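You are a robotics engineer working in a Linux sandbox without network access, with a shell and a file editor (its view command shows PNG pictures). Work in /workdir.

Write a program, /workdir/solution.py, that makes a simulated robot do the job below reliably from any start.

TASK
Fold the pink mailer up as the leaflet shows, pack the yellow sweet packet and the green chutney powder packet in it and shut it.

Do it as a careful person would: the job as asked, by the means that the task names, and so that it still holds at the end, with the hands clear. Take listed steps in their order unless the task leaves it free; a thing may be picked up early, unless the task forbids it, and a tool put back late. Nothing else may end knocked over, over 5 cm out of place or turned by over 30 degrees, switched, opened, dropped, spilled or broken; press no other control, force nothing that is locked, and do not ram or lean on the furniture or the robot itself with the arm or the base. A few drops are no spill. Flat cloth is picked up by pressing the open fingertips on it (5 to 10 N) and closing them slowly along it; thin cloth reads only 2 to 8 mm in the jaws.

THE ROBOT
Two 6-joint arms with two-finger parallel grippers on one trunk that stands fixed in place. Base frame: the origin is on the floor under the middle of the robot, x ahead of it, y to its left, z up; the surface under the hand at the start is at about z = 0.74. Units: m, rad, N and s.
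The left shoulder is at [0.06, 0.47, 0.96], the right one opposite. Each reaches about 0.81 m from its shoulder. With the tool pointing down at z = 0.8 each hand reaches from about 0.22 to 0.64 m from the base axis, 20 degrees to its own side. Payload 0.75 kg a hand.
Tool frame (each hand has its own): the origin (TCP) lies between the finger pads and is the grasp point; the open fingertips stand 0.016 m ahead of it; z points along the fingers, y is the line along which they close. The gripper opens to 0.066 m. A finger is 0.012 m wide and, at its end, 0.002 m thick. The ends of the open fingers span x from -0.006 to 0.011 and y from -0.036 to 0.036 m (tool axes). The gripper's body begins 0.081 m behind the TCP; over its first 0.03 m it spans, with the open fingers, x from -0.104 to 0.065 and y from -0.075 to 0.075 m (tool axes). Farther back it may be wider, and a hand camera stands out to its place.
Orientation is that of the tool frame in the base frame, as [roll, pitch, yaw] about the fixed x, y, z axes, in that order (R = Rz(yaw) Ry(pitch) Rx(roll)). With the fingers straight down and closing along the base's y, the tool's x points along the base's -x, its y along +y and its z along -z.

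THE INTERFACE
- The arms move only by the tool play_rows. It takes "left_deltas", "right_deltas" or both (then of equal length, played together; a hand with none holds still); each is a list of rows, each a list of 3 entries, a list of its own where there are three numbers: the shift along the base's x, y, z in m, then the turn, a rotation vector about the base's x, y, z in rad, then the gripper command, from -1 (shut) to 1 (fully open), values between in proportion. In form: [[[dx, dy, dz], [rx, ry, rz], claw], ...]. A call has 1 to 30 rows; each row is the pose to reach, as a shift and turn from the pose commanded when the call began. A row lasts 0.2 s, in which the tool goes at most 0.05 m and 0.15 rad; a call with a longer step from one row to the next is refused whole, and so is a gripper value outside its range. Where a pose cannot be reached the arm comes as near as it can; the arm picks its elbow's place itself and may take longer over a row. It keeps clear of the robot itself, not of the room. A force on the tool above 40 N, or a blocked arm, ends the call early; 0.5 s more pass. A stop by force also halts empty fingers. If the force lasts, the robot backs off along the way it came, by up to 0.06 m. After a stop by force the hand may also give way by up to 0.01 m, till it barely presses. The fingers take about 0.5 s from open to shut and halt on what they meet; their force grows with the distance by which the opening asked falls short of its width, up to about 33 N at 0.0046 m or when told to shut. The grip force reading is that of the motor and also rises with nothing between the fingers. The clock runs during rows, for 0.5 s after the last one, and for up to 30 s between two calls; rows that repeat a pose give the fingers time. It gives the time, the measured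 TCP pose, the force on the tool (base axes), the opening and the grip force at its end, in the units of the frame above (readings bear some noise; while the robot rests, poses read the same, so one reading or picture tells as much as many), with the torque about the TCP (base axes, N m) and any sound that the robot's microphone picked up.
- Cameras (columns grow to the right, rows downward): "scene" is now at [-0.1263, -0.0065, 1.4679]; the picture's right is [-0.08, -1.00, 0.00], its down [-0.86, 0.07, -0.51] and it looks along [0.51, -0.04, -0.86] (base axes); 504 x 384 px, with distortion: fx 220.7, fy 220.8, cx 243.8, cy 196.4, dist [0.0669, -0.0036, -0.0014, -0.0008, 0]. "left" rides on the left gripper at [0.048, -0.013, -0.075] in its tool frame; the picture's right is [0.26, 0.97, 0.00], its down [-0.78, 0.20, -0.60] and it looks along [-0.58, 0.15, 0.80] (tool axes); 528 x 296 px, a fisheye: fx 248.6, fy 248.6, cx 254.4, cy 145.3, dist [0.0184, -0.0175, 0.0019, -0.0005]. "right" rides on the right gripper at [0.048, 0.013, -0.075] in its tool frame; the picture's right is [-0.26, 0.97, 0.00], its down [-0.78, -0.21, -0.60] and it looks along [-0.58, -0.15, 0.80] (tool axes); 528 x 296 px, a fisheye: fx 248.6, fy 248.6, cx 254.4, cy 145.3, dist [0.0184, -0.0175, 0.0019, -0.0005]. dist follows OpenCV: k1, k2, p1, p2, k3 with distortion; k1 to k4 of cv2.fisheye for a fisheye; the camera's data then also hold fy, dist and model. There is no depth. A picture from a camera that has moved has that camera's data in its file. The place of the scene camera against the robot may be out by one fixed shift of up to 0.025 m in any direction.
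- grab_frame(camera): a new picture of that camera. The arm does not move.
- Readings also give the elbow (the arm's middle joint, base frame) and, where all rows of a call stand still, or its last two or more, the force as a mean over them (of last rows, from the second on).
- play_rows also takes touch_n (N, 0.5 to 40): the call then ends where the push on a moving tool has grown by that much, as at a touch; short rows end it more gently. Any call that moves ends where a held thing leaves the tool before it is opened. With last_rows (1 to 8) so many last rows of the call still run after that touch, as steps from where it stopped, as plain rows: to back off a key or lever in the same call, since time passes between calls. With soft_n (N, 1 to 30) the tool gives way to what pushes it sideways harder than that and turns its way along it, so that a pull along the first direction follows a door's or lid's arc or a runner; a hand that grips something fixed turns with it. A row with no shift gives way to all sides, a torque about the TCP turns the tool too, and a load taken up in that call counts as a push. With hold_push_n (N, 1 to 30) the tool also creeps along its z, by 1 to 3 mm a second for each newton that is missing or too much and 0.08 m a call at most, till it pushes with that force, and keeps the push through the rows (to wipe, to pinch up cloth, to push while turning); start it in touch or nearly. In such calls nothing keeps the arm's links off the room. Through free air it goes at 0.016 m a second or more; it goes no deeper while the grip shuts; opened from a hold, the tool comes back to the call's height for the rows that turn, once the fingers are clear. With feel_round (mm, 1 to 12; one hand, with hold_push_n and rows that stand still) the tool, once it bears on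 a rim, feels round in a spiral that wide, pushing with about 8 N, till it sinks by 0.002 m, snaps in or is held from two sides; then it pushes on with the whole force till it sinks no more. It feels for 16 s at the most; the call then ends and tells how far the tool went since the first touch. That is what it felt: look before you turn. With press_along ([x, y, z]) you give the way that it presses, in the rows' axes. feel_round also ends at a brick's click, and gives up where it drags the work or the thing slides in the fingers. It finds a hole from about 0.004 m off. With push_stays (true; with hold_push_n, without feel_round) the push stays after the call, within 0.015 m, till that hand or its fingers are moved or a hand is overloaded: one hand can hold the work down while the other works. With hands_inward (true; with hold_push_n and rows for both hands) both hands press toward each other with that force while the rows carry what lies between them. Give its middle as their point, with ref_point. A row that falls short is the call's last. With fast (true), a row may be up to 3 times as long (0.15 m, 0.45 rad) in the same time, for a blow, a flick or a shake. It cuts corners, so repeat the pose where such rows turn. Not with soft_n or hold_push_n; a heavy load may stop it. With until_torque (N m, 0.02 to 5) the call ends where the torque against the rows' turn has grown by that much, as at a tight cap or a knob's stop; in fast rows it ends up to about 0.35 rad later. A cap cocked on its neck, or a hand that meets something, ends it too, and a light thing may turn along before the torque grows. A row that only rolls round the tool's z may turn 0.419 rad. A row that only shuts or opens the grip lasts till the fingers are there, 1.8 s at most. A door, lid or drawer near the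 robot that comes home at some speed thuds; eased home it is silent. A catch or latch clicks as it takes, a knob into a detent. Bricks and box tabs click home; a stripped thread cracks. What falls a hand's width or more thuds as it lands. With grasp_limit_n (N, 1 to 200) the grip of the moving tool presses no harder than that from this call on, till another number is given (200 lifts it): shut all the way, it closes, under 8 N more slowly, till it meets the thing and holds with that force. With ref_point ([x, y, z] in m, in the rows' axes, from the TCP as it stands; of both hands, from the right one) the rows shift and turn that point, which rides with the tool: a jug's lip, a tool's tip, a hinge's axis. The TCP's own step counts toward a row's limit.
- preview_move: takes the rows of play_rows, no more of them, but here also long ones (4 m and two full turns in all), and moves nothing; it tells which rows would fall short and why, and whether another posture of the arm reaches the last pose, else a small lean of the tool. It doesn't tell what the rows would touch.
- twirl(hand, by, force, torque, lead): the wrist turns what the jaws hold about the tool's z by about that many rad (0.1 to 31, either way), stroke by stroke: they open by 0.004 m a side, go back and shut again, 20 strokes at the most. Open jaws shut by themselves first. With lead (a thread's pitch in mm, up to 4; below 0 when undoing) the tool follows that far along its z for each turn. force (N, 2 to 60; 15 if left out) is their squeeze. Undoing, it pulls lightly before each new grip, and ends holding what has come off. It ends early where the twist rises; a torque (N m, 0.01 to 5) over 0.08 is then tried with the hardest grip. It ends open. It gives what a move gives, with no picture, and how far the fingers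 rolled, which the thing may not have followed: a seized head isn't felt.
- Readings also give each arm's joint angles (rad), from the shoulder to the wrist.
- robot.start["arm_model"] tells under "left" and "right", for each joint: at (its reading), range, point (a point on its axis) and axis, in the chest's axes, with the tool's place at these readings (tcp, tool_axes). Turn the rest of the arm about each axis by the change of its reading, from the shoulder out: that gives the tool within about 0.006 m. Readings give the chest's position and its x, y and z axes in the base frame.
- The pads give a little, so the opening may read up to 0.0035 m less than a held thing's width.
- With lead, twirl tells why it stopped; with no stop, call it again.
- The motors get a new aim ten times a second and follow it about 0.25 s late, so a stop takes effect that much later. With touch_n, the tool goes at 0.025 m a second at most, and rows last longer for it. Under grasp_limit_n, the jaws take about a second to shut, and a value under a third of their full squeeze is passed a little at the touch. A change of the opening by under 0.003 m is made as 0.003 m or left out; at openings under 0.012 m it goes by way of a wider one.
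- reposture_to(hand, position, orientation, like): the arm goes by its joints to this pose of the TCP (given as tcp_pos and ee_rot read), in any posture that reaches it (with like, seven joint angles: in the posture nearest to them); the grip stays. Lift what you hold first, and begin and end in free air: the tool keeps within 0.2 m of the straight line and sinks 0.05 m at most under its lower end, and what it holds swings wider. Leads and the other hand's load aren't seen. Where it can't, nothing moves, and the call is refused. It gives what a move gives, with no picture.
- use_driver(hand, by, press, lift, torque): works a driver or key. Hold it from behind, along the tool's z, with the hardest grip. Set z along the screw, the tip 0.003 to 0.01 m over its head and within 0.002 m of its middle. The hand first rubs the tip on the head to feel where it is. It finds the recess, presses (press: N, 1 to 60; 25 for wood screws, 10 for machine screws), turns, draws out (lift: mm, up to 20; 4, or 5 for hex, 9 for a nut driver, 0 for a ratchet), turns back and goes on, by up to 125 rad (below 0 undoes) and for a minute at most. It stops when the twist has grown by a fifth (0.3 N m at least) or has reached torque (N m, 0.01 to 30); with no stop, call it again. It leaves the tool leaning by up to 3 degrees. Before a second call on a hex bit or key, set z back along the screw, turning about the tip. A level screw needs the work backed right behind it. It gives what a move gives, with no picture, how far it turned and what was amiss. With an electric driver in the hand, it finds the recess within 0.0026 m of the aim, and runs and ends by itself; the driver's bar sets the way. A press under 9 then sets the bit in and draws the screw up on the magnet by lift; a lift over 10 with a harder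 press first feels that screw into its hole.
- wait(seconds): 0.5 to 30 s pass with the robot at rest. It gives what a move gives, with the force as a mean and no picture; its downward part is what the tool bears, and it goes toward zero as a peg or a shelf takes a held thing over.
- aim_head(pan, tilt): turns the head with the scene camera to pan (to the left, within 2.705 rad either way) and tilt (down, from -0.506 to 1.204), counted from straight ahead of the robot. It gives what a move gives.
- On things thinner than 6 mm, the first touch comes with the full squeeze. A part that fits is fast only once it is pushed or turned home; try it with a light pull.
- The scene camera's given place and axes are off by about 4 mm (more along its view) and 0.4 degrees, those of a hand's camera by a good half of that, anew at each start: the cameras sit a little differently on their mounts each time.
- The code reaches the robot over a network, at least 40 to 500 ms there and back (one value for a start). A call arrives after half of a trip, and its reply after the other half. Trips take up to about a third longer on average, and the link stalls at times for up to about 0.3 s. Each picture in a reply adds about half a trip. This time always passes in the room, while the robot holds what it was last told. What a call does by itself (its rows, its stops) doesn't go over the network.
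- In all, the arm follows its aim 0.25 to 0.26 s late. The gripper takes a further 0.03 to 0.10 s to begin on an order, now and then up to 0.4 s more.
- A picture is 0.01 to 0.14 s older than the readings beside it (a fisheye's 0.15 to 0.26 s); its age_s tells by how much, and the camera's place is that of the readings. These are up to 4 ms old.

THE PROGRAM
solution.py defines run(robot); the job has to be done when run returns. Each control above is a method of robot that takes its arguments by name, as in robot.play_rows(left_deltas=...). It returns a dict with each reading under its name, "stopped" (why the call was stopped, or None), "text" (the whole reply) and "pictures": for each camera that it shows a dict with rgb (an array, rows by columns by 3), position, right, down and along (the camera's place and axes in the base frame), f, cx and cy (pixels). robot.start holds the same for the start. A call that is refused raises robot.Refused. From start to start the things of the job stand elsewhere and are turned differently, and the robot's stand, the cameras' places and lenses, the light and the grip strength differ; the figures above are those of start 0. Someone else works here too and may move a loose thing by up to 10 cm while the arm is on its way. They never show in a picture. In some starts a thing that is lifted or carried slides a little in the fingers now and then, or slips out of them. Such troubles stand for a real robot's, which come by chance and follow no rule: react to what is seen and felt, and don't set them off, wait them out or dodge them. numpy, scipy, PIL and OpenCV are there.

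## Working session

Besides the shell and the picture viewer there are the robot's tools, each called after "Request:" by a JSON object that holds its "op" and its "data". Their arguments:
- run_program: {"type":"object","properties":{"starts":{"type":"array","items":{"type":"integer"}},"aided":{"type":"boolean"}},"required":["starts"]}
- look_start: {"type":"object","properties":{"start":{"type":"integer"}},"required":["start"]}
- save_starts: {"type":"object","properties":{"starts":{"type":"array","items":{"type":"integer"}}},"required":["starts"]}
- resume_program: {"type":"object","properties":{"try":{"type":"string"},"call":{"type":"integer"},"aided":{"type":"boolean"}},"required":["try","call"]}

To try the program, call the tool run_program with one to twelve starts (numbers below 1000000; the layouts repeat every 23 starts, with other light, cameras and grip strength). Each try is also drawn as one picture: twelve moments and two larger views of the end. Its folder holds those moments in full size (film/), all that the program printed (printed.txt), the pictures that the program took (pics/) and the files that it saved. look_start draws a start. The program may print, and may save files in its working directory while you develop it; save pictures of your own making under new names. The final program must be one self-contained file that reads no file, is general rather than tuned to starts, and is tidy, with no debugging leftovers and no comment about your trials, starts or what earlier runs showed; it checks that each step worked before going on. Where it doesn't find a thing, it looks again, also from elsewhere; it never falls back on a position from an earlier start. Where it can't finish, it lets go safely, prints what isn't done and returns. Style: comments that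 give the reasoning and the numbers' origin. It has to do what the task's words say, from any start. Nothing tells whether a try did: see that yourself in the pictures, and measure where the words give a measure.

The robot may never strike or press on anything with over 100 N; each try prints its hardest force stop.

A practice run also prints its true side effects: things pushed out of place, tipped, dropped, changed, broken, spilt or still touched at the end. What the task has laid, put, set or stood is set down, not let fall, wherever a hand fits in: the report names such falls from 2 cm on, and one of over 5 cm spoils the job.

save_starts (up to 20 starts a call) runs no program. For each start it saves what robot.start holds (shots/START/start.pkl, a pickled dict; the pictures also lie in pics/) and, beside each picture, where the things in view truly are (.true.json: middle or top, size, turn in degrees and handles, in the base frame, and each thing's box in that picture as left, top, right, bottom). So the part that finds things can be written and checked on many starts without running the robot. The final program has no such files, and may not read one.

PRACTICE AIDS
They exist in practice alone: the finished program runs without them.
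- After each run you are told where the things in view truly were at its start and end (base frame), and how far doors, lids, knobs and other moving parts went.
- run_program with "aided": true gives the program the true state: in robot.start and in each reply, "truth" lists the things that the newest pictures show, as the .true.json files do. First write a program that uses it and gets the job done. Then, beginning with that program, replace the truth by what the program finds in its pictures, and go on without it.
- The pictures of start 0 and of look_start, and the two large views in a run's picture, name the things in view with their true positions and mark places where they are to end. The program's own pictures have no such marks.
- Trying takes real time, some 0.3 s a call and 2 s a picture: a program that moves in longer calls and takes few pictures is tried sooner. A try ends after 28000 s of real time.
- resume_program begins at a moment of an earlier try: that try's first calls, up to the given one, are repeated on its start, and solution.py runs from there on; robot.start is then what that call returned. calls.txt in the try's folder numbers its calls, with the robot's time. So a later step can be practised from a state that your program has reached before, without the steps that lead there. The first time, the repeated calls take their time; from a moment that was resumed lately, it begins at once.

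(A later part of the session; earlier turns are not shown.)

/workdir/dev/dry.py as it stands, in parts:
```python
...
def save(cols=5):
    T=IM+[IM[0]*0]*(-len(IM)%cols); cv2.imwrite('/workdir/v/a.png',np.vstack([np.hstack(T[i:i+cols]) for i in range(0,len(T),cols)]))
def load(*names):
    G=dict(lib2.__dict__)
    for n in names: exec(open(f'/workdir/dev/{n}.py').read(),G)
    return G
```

View /workdir/runs/090_start95/film.png

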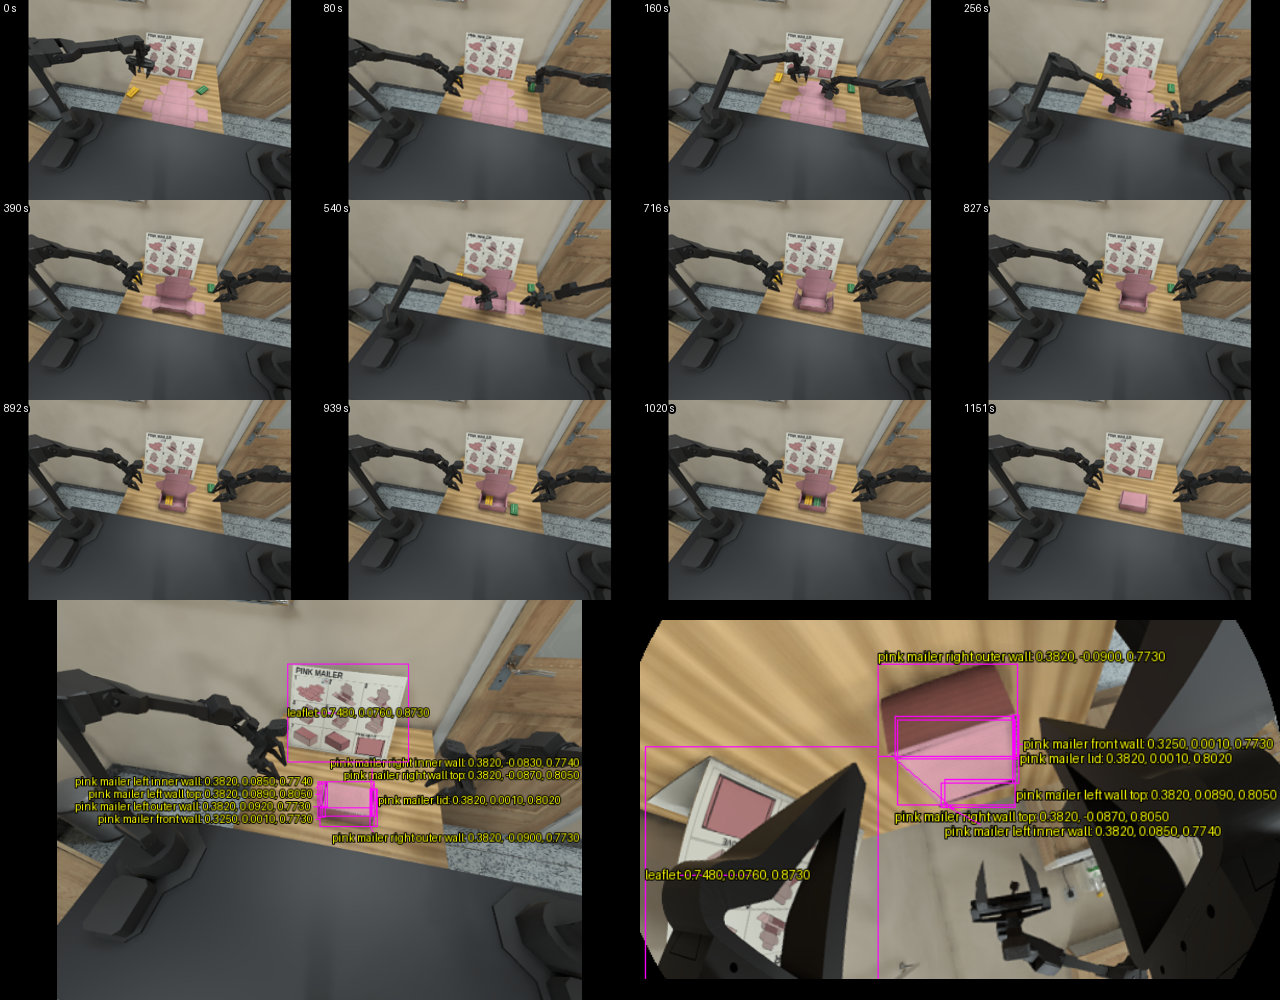

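```bash
cd /workdir; for d in runs/090_*; do cmp -s $d/solution.py solution.py && echo "$d same" || echo "$d DIFF"; cat $d/printed.txt; ls $d/pics | grep scene.png | tail -7 | tr '\n' ' '; echo; done; grep -n -i -B4 -A2 "left the tool" runs/090_start95/calls.txt | cut -c1-400; sed -n 1,5p runs/090_start95/calls.txt | cut -c1-300; grep -n "^def " solution.py | tail -45
```

```text
runs/090_start118 same
Trying to pack the left packet: the yellow packet has moved.
The mailer is folded, packed and shut.
432_scene.png 442_scene.png 452_scene.png 458_scene.png 469_scene.png 483_scene.png 502_scene.png 
runs/090_start89 same
The mailer is folded, packed and shut.
424_scene.png 434_scene.png 444_scene.png 450_scene.png 461_scene.png 475_scene.png 494_scene.png 
runs/090_start90 same
The mailer is folded, packed and shut.
419_scene.png 429_scene.png 439_scene.png 445_scene.png 456_scene.png 470_scene.png 489_scene.png 
runs/090_start91 same
The mailer is folded, packed and shut.
423_scene.png 433_scene.png 443_scene.png 449_scene.png 460_scene.png 474_scene.png 493_scene.png 
runs/090_start92 same
The mailer is folded, packed and shut.
426_scene.png 436_scene.png 446_scene.png 452_scene.png 463_scene.png 477_scene.png 496_scene.png 
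runs/090_start93 same
The mailer is folded, packed and shut.
432_scene.png 442_scene.png 452_scene.png 458_scene.png 469_scene.png 483_scene.png 502_scene.png 
runs/090_start94 same
The mailer is folded, packed and shut.
433_scene.png 443_scene.png 453_scene.png 459_scene.png 470_scene.png 484_scene.png 503_scene.png 
runs/090_start95 same
Trying to pack the right packet: stopped in row 11 (right hand): the held thing left the tool; the commanded pose is now the measured one.
The mailer is folded, packed and shut.
440_scene.png 465_scene.png 475_scene.png 481_scene.png 492_scene.png 506_scene.png 525_scene.png 
runs/090_start96 same
The mailer is folded, packed and shut.
425_scene.png 435_scene.png 445_scene.png 451_scene.png 462_scene.png 476_scene.png 495_scene.png 
runs/090_start97 same
The mailer is folded, packed and shut.
417_scene.png 427_scene.png 437_scene.png 443_scene.png 454_scene.png 468_scene.png 487_scene.png 
runs/090_start98 same
The mailer is folded, packed and shut.
421_scene.png 431_scene.png 441_scene.png 447_scene.png 458_scene.png 472_scene.png 491_scene.png 
runs/090_start99 same
Trying to make room: the yellow packet has gone.
The mailer is folded, packed and shut.
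441_scene.png 451_scene.png 461_scene.png 467_scene.png 478_scene.png 492_scene.png 511_scene.png 
1 0.9 s reposture_to
2 2.0 s reposture_to
3 3.5 s play_rows
4 6.4 s play_rows
5 6.8 s grab_frame
1224:def clear_way(job):
1232:def seat_in_jaws(job, s):
1241:def fetch(job, s):
1266:def lay_in(job, s):
1277:def stowed(job, s):
1292:def in_box(job, s):
1296:def grip_in_box(job, s):
1306:def pack(job, s):
1332:def fork(s, angle, radius, v, pitch=0, dip=0, gap=OPEN, push=0, follow=180):
1343:def lift_lid(job, s):
1371:def start_front_wall(job, s):
1393:def fold_front_wall(job, s):
1423:def on_back_wall(s, angle, radius=54, v=72, push=0, off=0):
1429:def on_front_wall(s, angle, radius=55, v=70, push=0, off=0):
1433:def fold_back_wall(job, s):
1461:def ear_tool(s, end, angle):
1468:def between_ears(s):
1472:def fold_ear(job, s, end):
1496:def right_front_wall(job, s):
1512:def fold_ears(job, s):
1539:def raise_side(job, s):
1564:def side_tool(s, tilt):
1568:def rolling(s, outer, top, inner, radius, tilt, push=0, off=0):
1576:def astride(s, w, gap, press=0, rows=1, v=EAR_V):
1581:def before_rolling(s):
1585:def roll(job, sides, *stages, step=6):
1590:def side_angles(sides, *angles):
1595:def crease_sides(job):
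1613:def right_back_wall(job, s):
1629:def squeeze_flat(job, sides):
1639:def latch(job, s):
1652:def tip_over(job, sides):
1670:def roll_down(job, sides):
1690:def press_home(job, s):
1702:def loose_sides(job):
1707:def roll_sides(job):
1722:def require_pinched(job, what):
1727:def bend_flap(job):
1755:def on_wing(s, angle, gap, lid=0, off=0, press=0, rows=1):
1762:def enter_wings(job):
1776:def tuck_flap(job):
1821:def shut_lid(job):
1854:def get_clear(job):
1867:def attempt(job, name, step, arguments):
1886:def run(robot):
```

```bash
cd /workdir; python - <<'E'
import glob, json
from PIL import Image, ImageDraw
import numpy as np
ds=sorted(glob.glob('runs/090_*'))
W=260
M=Image.new('RGB',(W*6,W*4))
for i,d in enumerate(ds):
    ps=sorted(glob.glob(d+'/pics/*_scene.png'))
    for j,p in enumerate((ps[-6],ps[-1])):
        c=json.load(open(p[:-3]+'json'))
        v=np.array([0.39,0,0.79])-np.array(c['position'])
        z=v@np.array(c['along']);u=c['cx']+c['f']*(v@np.array(c['right']))/z;w=c['cy']+c['f']*(v@np.array(c['down']))/z
        im=Image.open(p).convert('RGB').crop((int(u-52),int(w-56),int(u+52),int(w+48))).resize((W,W),Image.BICUBIC)
        ImageDraw.Draw(im).text((3,3),d.split('_')[1],fill=(255,255,255))
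        M.paste(im,(((i%3)*2+j)*W,(i//3)*W))
M.save('dev/check090.png')
E
sed -n 1225,1330p solution.py; sed -n 428,442p runs/090_start95/calls.txt
```

```text
    """Park the packets that lie where the card or the hands will pass."""
    for s in job.packets:
        xs, ys, _ = outline(job, s).T
        if xs.min() < WORK_X + 140 or (s * (ys - job.work_y)).min() < 165:
            park(job, s)


def seat_in_jaws(job, s):
    """How far toward the lid a held packet sits from the jaws' middle; the hand's camera sees its near end."""
    packet, view = job.packets[s], job.eyes.view(s)
    us = np.arange(-90, -10)
    top = job.frame(job.fingertip(s) + grid(us, np.arange(-12, 13, 3), packet.height - GRIP_HEIGHT))
    ends = us[sample(view.masks[packet.colour], view.project(top)).argmax(axis=0)]
    return np.median(ends) + packet.length / 2


def fetch(job, s):
    """Pick a packet up and carry it round the lid's wing and over the side wall, as low as it can go."""
    def merit(place):
        reach, room = ease(job, s, [hover(place, BOX_SLANT), over(place, BOX_SLANT, GRIP_HEIGHT, 0)])
        return reach > 0.05 and room == 0, cos(place[2])

    def best_grip():
        return max((job.seen_at[s] + [0, 0, half] for half in (0, 180)), key=merit)

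    if not merit(best_grip())[0]:
        park(job, s)
    job.frame = Pose()
    job.move({s: [over(pick(job, s, best_grip(), BOX_SLANT), BOX_SLANT, 35, 0)]}, step=15)
    require_held(job, s)
    job.set_place(job.place)
    u, v, _ = job.fingertip(s)
    # The hand turns where its cameras, 117 mm from its axis, clear the wing.
    job.fly({s: [job.here(s, s * max(0, 265 - s * v) * V),
                 *[over([at, s * 265, 0], BOX_SLANT, 35, 0) for at in (np.clip(u, -25, 160), -25)]]})
    require_held(job, s)
    job.look()
    way = (-25, 235, 40), (-25, 165, CARRY_HEIGHT), (0, LANE_V, CARRY_HEIGHT)
    job.move({s: [over([u, s * v, 0], BOX_SLANT, w, 0) for u, v, w in way]})


def lay_in(job, s):
    """Lower the held packet midway between the front and back walls, and leave it close to the back one."""
    require_held(job, s)
    packet, seat = job.packets[s], seat_in_jaws(job, s)
    require(abs(seat) < 15, f"the {packet.colour} packet has slid in the jaws")
    way = (4, job.fingertip(s)[2] - 4), (4, 12), (11, 10), (11, CARD + GRIP_HEIGHT - 0.5)  # the arm trails by 4
    job.move({s: [over([u - seat, s * LANE_V, 0], BOX_SLANT, w, 0) for u, w in way]}, step=12)
    let_go(job, s, packet.width + 4)
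    job.move({s: [over([-3, s * LANE_V, 0], BOX_SLANT, 75, packet.width + 4)]}, step=20, rest=0)


def stowed(job, s):
    """Whether a packet leaves room for the flap, and for the other packet if that is still to come.

    The hand looks from right above it: from anywhere else the walls hide much of it.
    """
    packet = job.packets[s]
    job.move({s: [over([-3, s * LANE_V, 0], BOX_SLANT, 110, OPEN)]}, step=20)
    job.wait(0.5)
    place, shown = job.look(s)[0].find_packet(packet)
    require(shown > 0.7, f"the {packet.colour} packet does not lie flat in the box")
    job.seen_at[s] = place
    us, vs, _ = job.frame.inverse()(outline(job, s)).T
    return in_box(job, s) and us.min() > 2 * CARD - WALL_U and (len(job.packets) == 1 or (s * vs).min() > -8)


def in_box(job, s):
    return (abs(job.frame.inverse()(outline(job, s)).mean(axis=0)[:2]) < [WALL_U, SIDE_V]).all()


def grip_in_box(job, s):
    """Lift a packet that lies in the box, but not where it should."""
    u, v, _ = job.frame.inverse()(outline(job, s)).mean(axis=0)
    place, gap = [u, v, (job.seen_at[s][2] - job.place[2] + 90) % 180 - 90], job.packets[s].width + 8
    require(abs(u) < 20 and abs(v) + gap / 2 < 78 and abs(place[2]) < 25, "the fingers do not fit round the packet")
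    job.move({s: [over(place, BOX_SLANT, 85, gap), over(place, BOX_SLANT, CARD + GRIP_HEIGHT, gap)]}, step=10)
    grip(job, s)
    job.move({s: [over([0, s * LANE_V, 0], BOX_SLANT, 16, 0)]}, step=6)


def pack(job, s):
    """Lay a packet in its half of the box."""
    keep_in_reach(job)
    beside = over([-15, s * 150, 0], BOX_SLANT, 120, OPEN)
    if in_box(job, s):  # it has slipped out of the jaws there
        job.move({s: [beside]}, rest=0)
    else:
        fetch(job, s)
        lay_in(job, s)
    if not stowed(job, s):
        grip_in_box(job, s)
        lay_in(job, s)
        require(stowed(job, s), f"the {job.packets[s].colour} packet does not lie in its place")
    job.move({s: [beside]}, rest=0)
    job.inspect({})
    del job.packets[s]


# ------------------------------------------------------------------------------------ the box's body

# A crease that is held at an angle for 10 s springs back to 0.6 of it. From there it can be opened by
# about 16 degrees and stays where it is left. So a wall that is to stand upright is bent to 153 degrees.
OVERBEND = 153
SETTING_TIME = 11

428 1008.4 s play_rows
429 1009.8 s wait
430 1010.2 s grab_frame
431 1010.7 s grab_frame
432 1013.0 s play_rows
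433 1017.0 s play_rows
434 1018.4 s wait
435 1018.8 s grab_frame
436 1019.4 s grab_frame
437 1020.0 s grab_frame
438 1027.7 s play_rows
439 1030.2 s play_rows
440 1032.4 s play_rows
441 1038.0 s play_rows
442 1046.9 s wait
```

View /workdir/dev/check090.png

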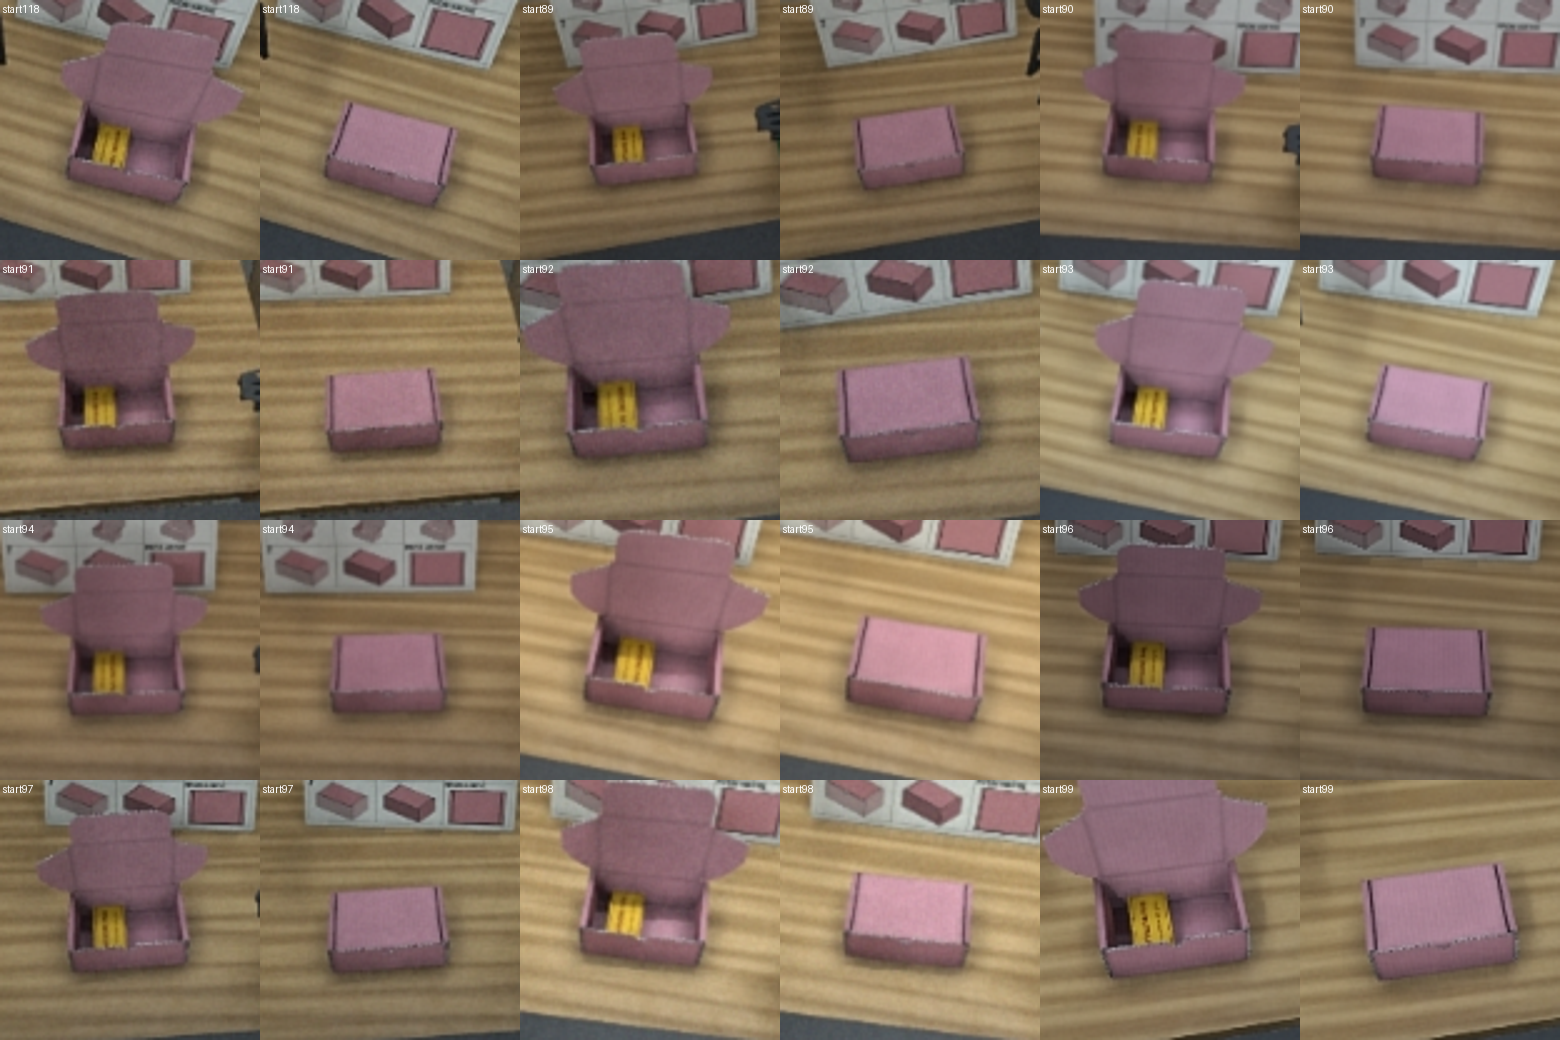

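```bash
cd /workdir; python - <<'E'
import glob, json
from PIL import Image, ImageDraw
import numpy as np
ds=sorted(glob.glob('runs/090_*'))
W=260
M=Image.new('RGB',(W*6,W*2))
for i,d in enumerate(ds):
    p=sorted(glob.glob(d+'/pics/*_scene.png'))[-5]
    c=json.load(open(p[:-3]+'json'))
    v=np.array([0.39,0,0.79])-np.array(c['position'])
    z=v@np.array(c['along']);u=c['cx']+c['f']*(v@np.array(c['right']))/z;w=c['cy']+c['f']*(v@np.array(c['down']))/z
    im=Image.open(p).convert('RGB').crop((int(u-52),int(w-56),int(u+52),int(w+48))).resize((W,W),Image.BICUBIC)
    ImageDraw.Draw(im).text((3,3),d.split('_')[1],fill=(255,255,255))
    M.paste(im,((i%6)*W,(i//6)*W))
M.save('dev/check090b.png')
E
grep -n "CARRY_HEIGHT =\|GRIP_HEIGHT =" solution.py; grep -n -i "open(\|truth\|imwrite\|\.save(\|pickle\|start [0-9]" solution.py
```

```text
1104:GRIP_HEIGHT = 4.5  # of the fingertips above a packet's foot
1106:CARRY_HEIGHT = 100  # clears the 65 mm walls even with a packet that has slid or tipped in the jaws
```

View /workdir/dev/check090b.png

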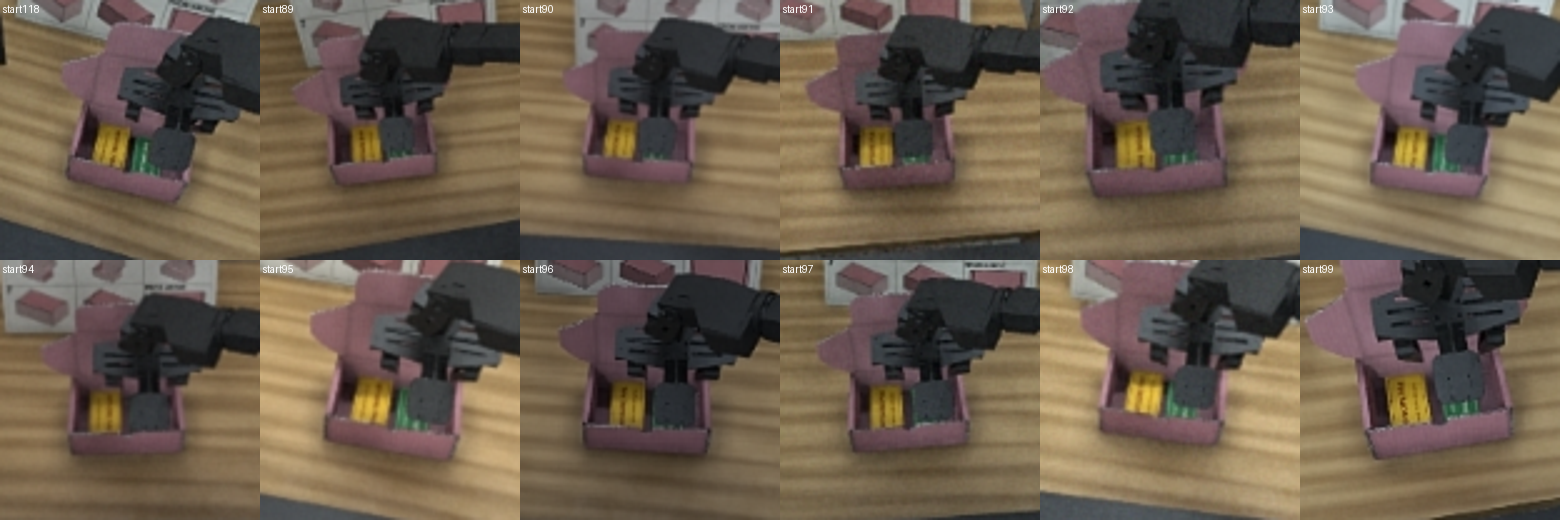

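```bash
cd /workdir; python - <<'E'
import glob, json
from PIL import Image, ImageDraw
import numpy as np
ds=sorted(glob.glob('runs/090_*'))
W=260
M=Image.new('RGB',(W*6,W*2))
for i,d in enumerate(ds):
    p=sorted(glob.glob(d+'/pics/*_scene.png'))[-4]
    c=json.load(open(p[:-3]+'json'))
    v=np.array([0.39,0,0.79])-np.array(c['position'])
    z=v@np.array(c['along']);u=c['cx']+c['f']*(v@np.array(c['right']))/z;w=c['cy']+c['f']*(v@np.array(c['down']))/z
    im=Image.open(p).convert('RGB').crop((int(u-52),int(w-56),int(u+52),int(w+48))).resize((W,W),Image.BICUBIC)
    ImageDraw.Draw(im).text((3,3),d.split('_')[1],fill=(255,255,255))
    M.paste(im,((i%6)*W,(i//6)*W))
M.save('dev/check090c.png')
E
sed -n 385,428p runs/090_start95/calls.txt | tr '\n' ';'; echo; ls runs/090_start95/pics | grep png | tail -32 | tr '\n' ' '; grep -n -A28 "    def move" solution.py
```

```text
385 917.0 s play_rows;386 919.9 s wait;387 923.2 s play_rows;388 927.1 s play_rows;389 929.8 s play_rows;390 930.3 s grab_frame;391 933.2 s play_rows;392 934.4 s reposture_to;393 935.5 s reposture_to;394 936.9 s wait;395 937.3 s grab_frame;396 937.9 s grab_frame;397 938.5 s grab_frame;398 944.5 s play_rows;399 945.9 s wait;400 946.3 s grab_frame;401 948.4 s play_rows;402 948.8 s grab_frame;403 950.5 s play_rows;404 954.0 s play_rows;405 960.9 s play_rows;406 964.8 s play_rows;407 966.5 s play_rows;408 968.6 s play_rows;409 970.2 s play_rows;410 971.6 s play_rows;411 975.7 s play_rows;412 980.1 s play_rows;413 981.5 s wait;414 981.9 s grab_frame;415 984.1 s play_rows;416 984.5 s grab_frame;417 986.2 s play_rows;418 990.1 s play_rows;419 991.8 s play_rows;420 994.3 s play_rows;421 994.7 s grab_frame;422 998.5 s play_rows;423 998.9 s grab_frame;424 1002.1 s play_rows;425 1004.1 s play_rows;426 1005.6 s play_rows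;427 1006.9 s play_rows;428 1008.4 s play_rows;
402_left.png 409_left.png 410_scene.png 414_left.png 415_right.png 416_scene.png 419_right.png 421_right.png 426_scene.png 433_scene.png 438_left.png 439_right.png 440_scene.png 443_right.png 445_right.png 457_right.png 459_right.png 465_scene.png 467_right.png 474_right.png 475_scene.png 479_left.png 480_right.png 481_scene.png 490_left.png 491_right.png 492_scene.png 505_left.png 506_scene.png 523_left.png 524_right.png 525_scene.png 316:    def move(self, paths, step=25, rest=1, by_joints=False, **options):
317-        """Play lists of goals, one list a hand, in step with each other; `step` is the way per row."""
318-        rows = {s: [] for s in paths}
319-        for k in range(max(map(len, paths.values()))):
320-            goals = {s: path[min(k, len(path) - 1)] for s, path in paths.items()}
321-            ways = {s: self.way(self.arms[s], self.frame @ goal.pose, by_joints) for s, goal in goals.items()}
322-            count = max(self.rows_needed(self.arms[s], ways[s], goals[s], step) for s in goals)
323-            for s, goal in goals.items():
324-                arm = self.arms[s]
325-                for done in range(count):
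326-                    q, share = ways[s]((done + 1) / count), 1 / (count - done)
327-                    arm.heading = np.clip(arm.heading + np.clip((q - arm.aim) / 0.001, -1, 1), -1, 1)
328-                    if arm.force.any() and not goal.force.any():
329-                        arm.trim = arm.trim * (1 - share)  # a trim found under load ends with the load
330-                    arm.aim = q
331-                    arm.force = arm.force + share * (self.frame.R @ goal.force - arm.force)
332-                    arm.gap += share * (goal.gap - arm.gap)
333-                    rows[s].append((arm.order(), arm.gap))
334-        self.play({s: own + own[-1:] * rest for s, own in rows.items()}, **options)
335-
336-    def fly(self, paths):
337-        """Move fast through free air, by joints, so that the wrist never has to flip."""
338-        self.move(paths, step=40, rest=0, by_joints=True)
339-
340-    @staticmethod
341-    def way(arm, end, by_joints):
342-        """Joint angles as a function of the share of the way that is done."""
343-        require(arm.reaches(end), "a pose is out of reach")
344-        q, start = arm.aim, arm.pose(arm.aim)
```

View /workdir/dev/check090c.png

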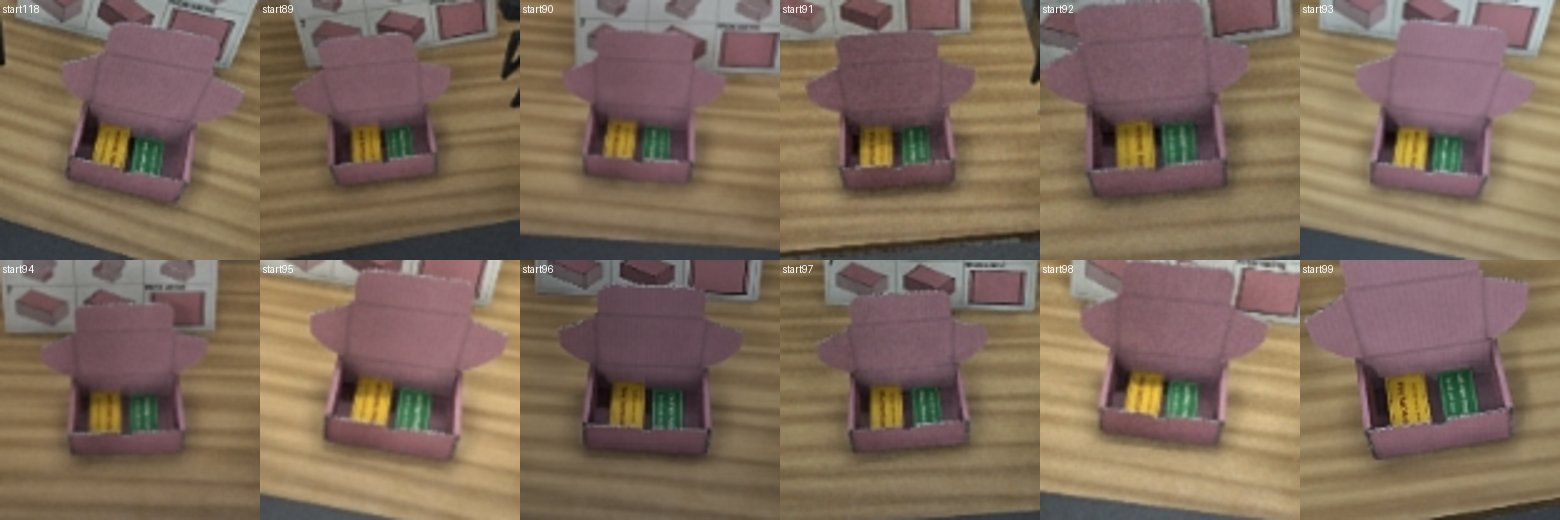

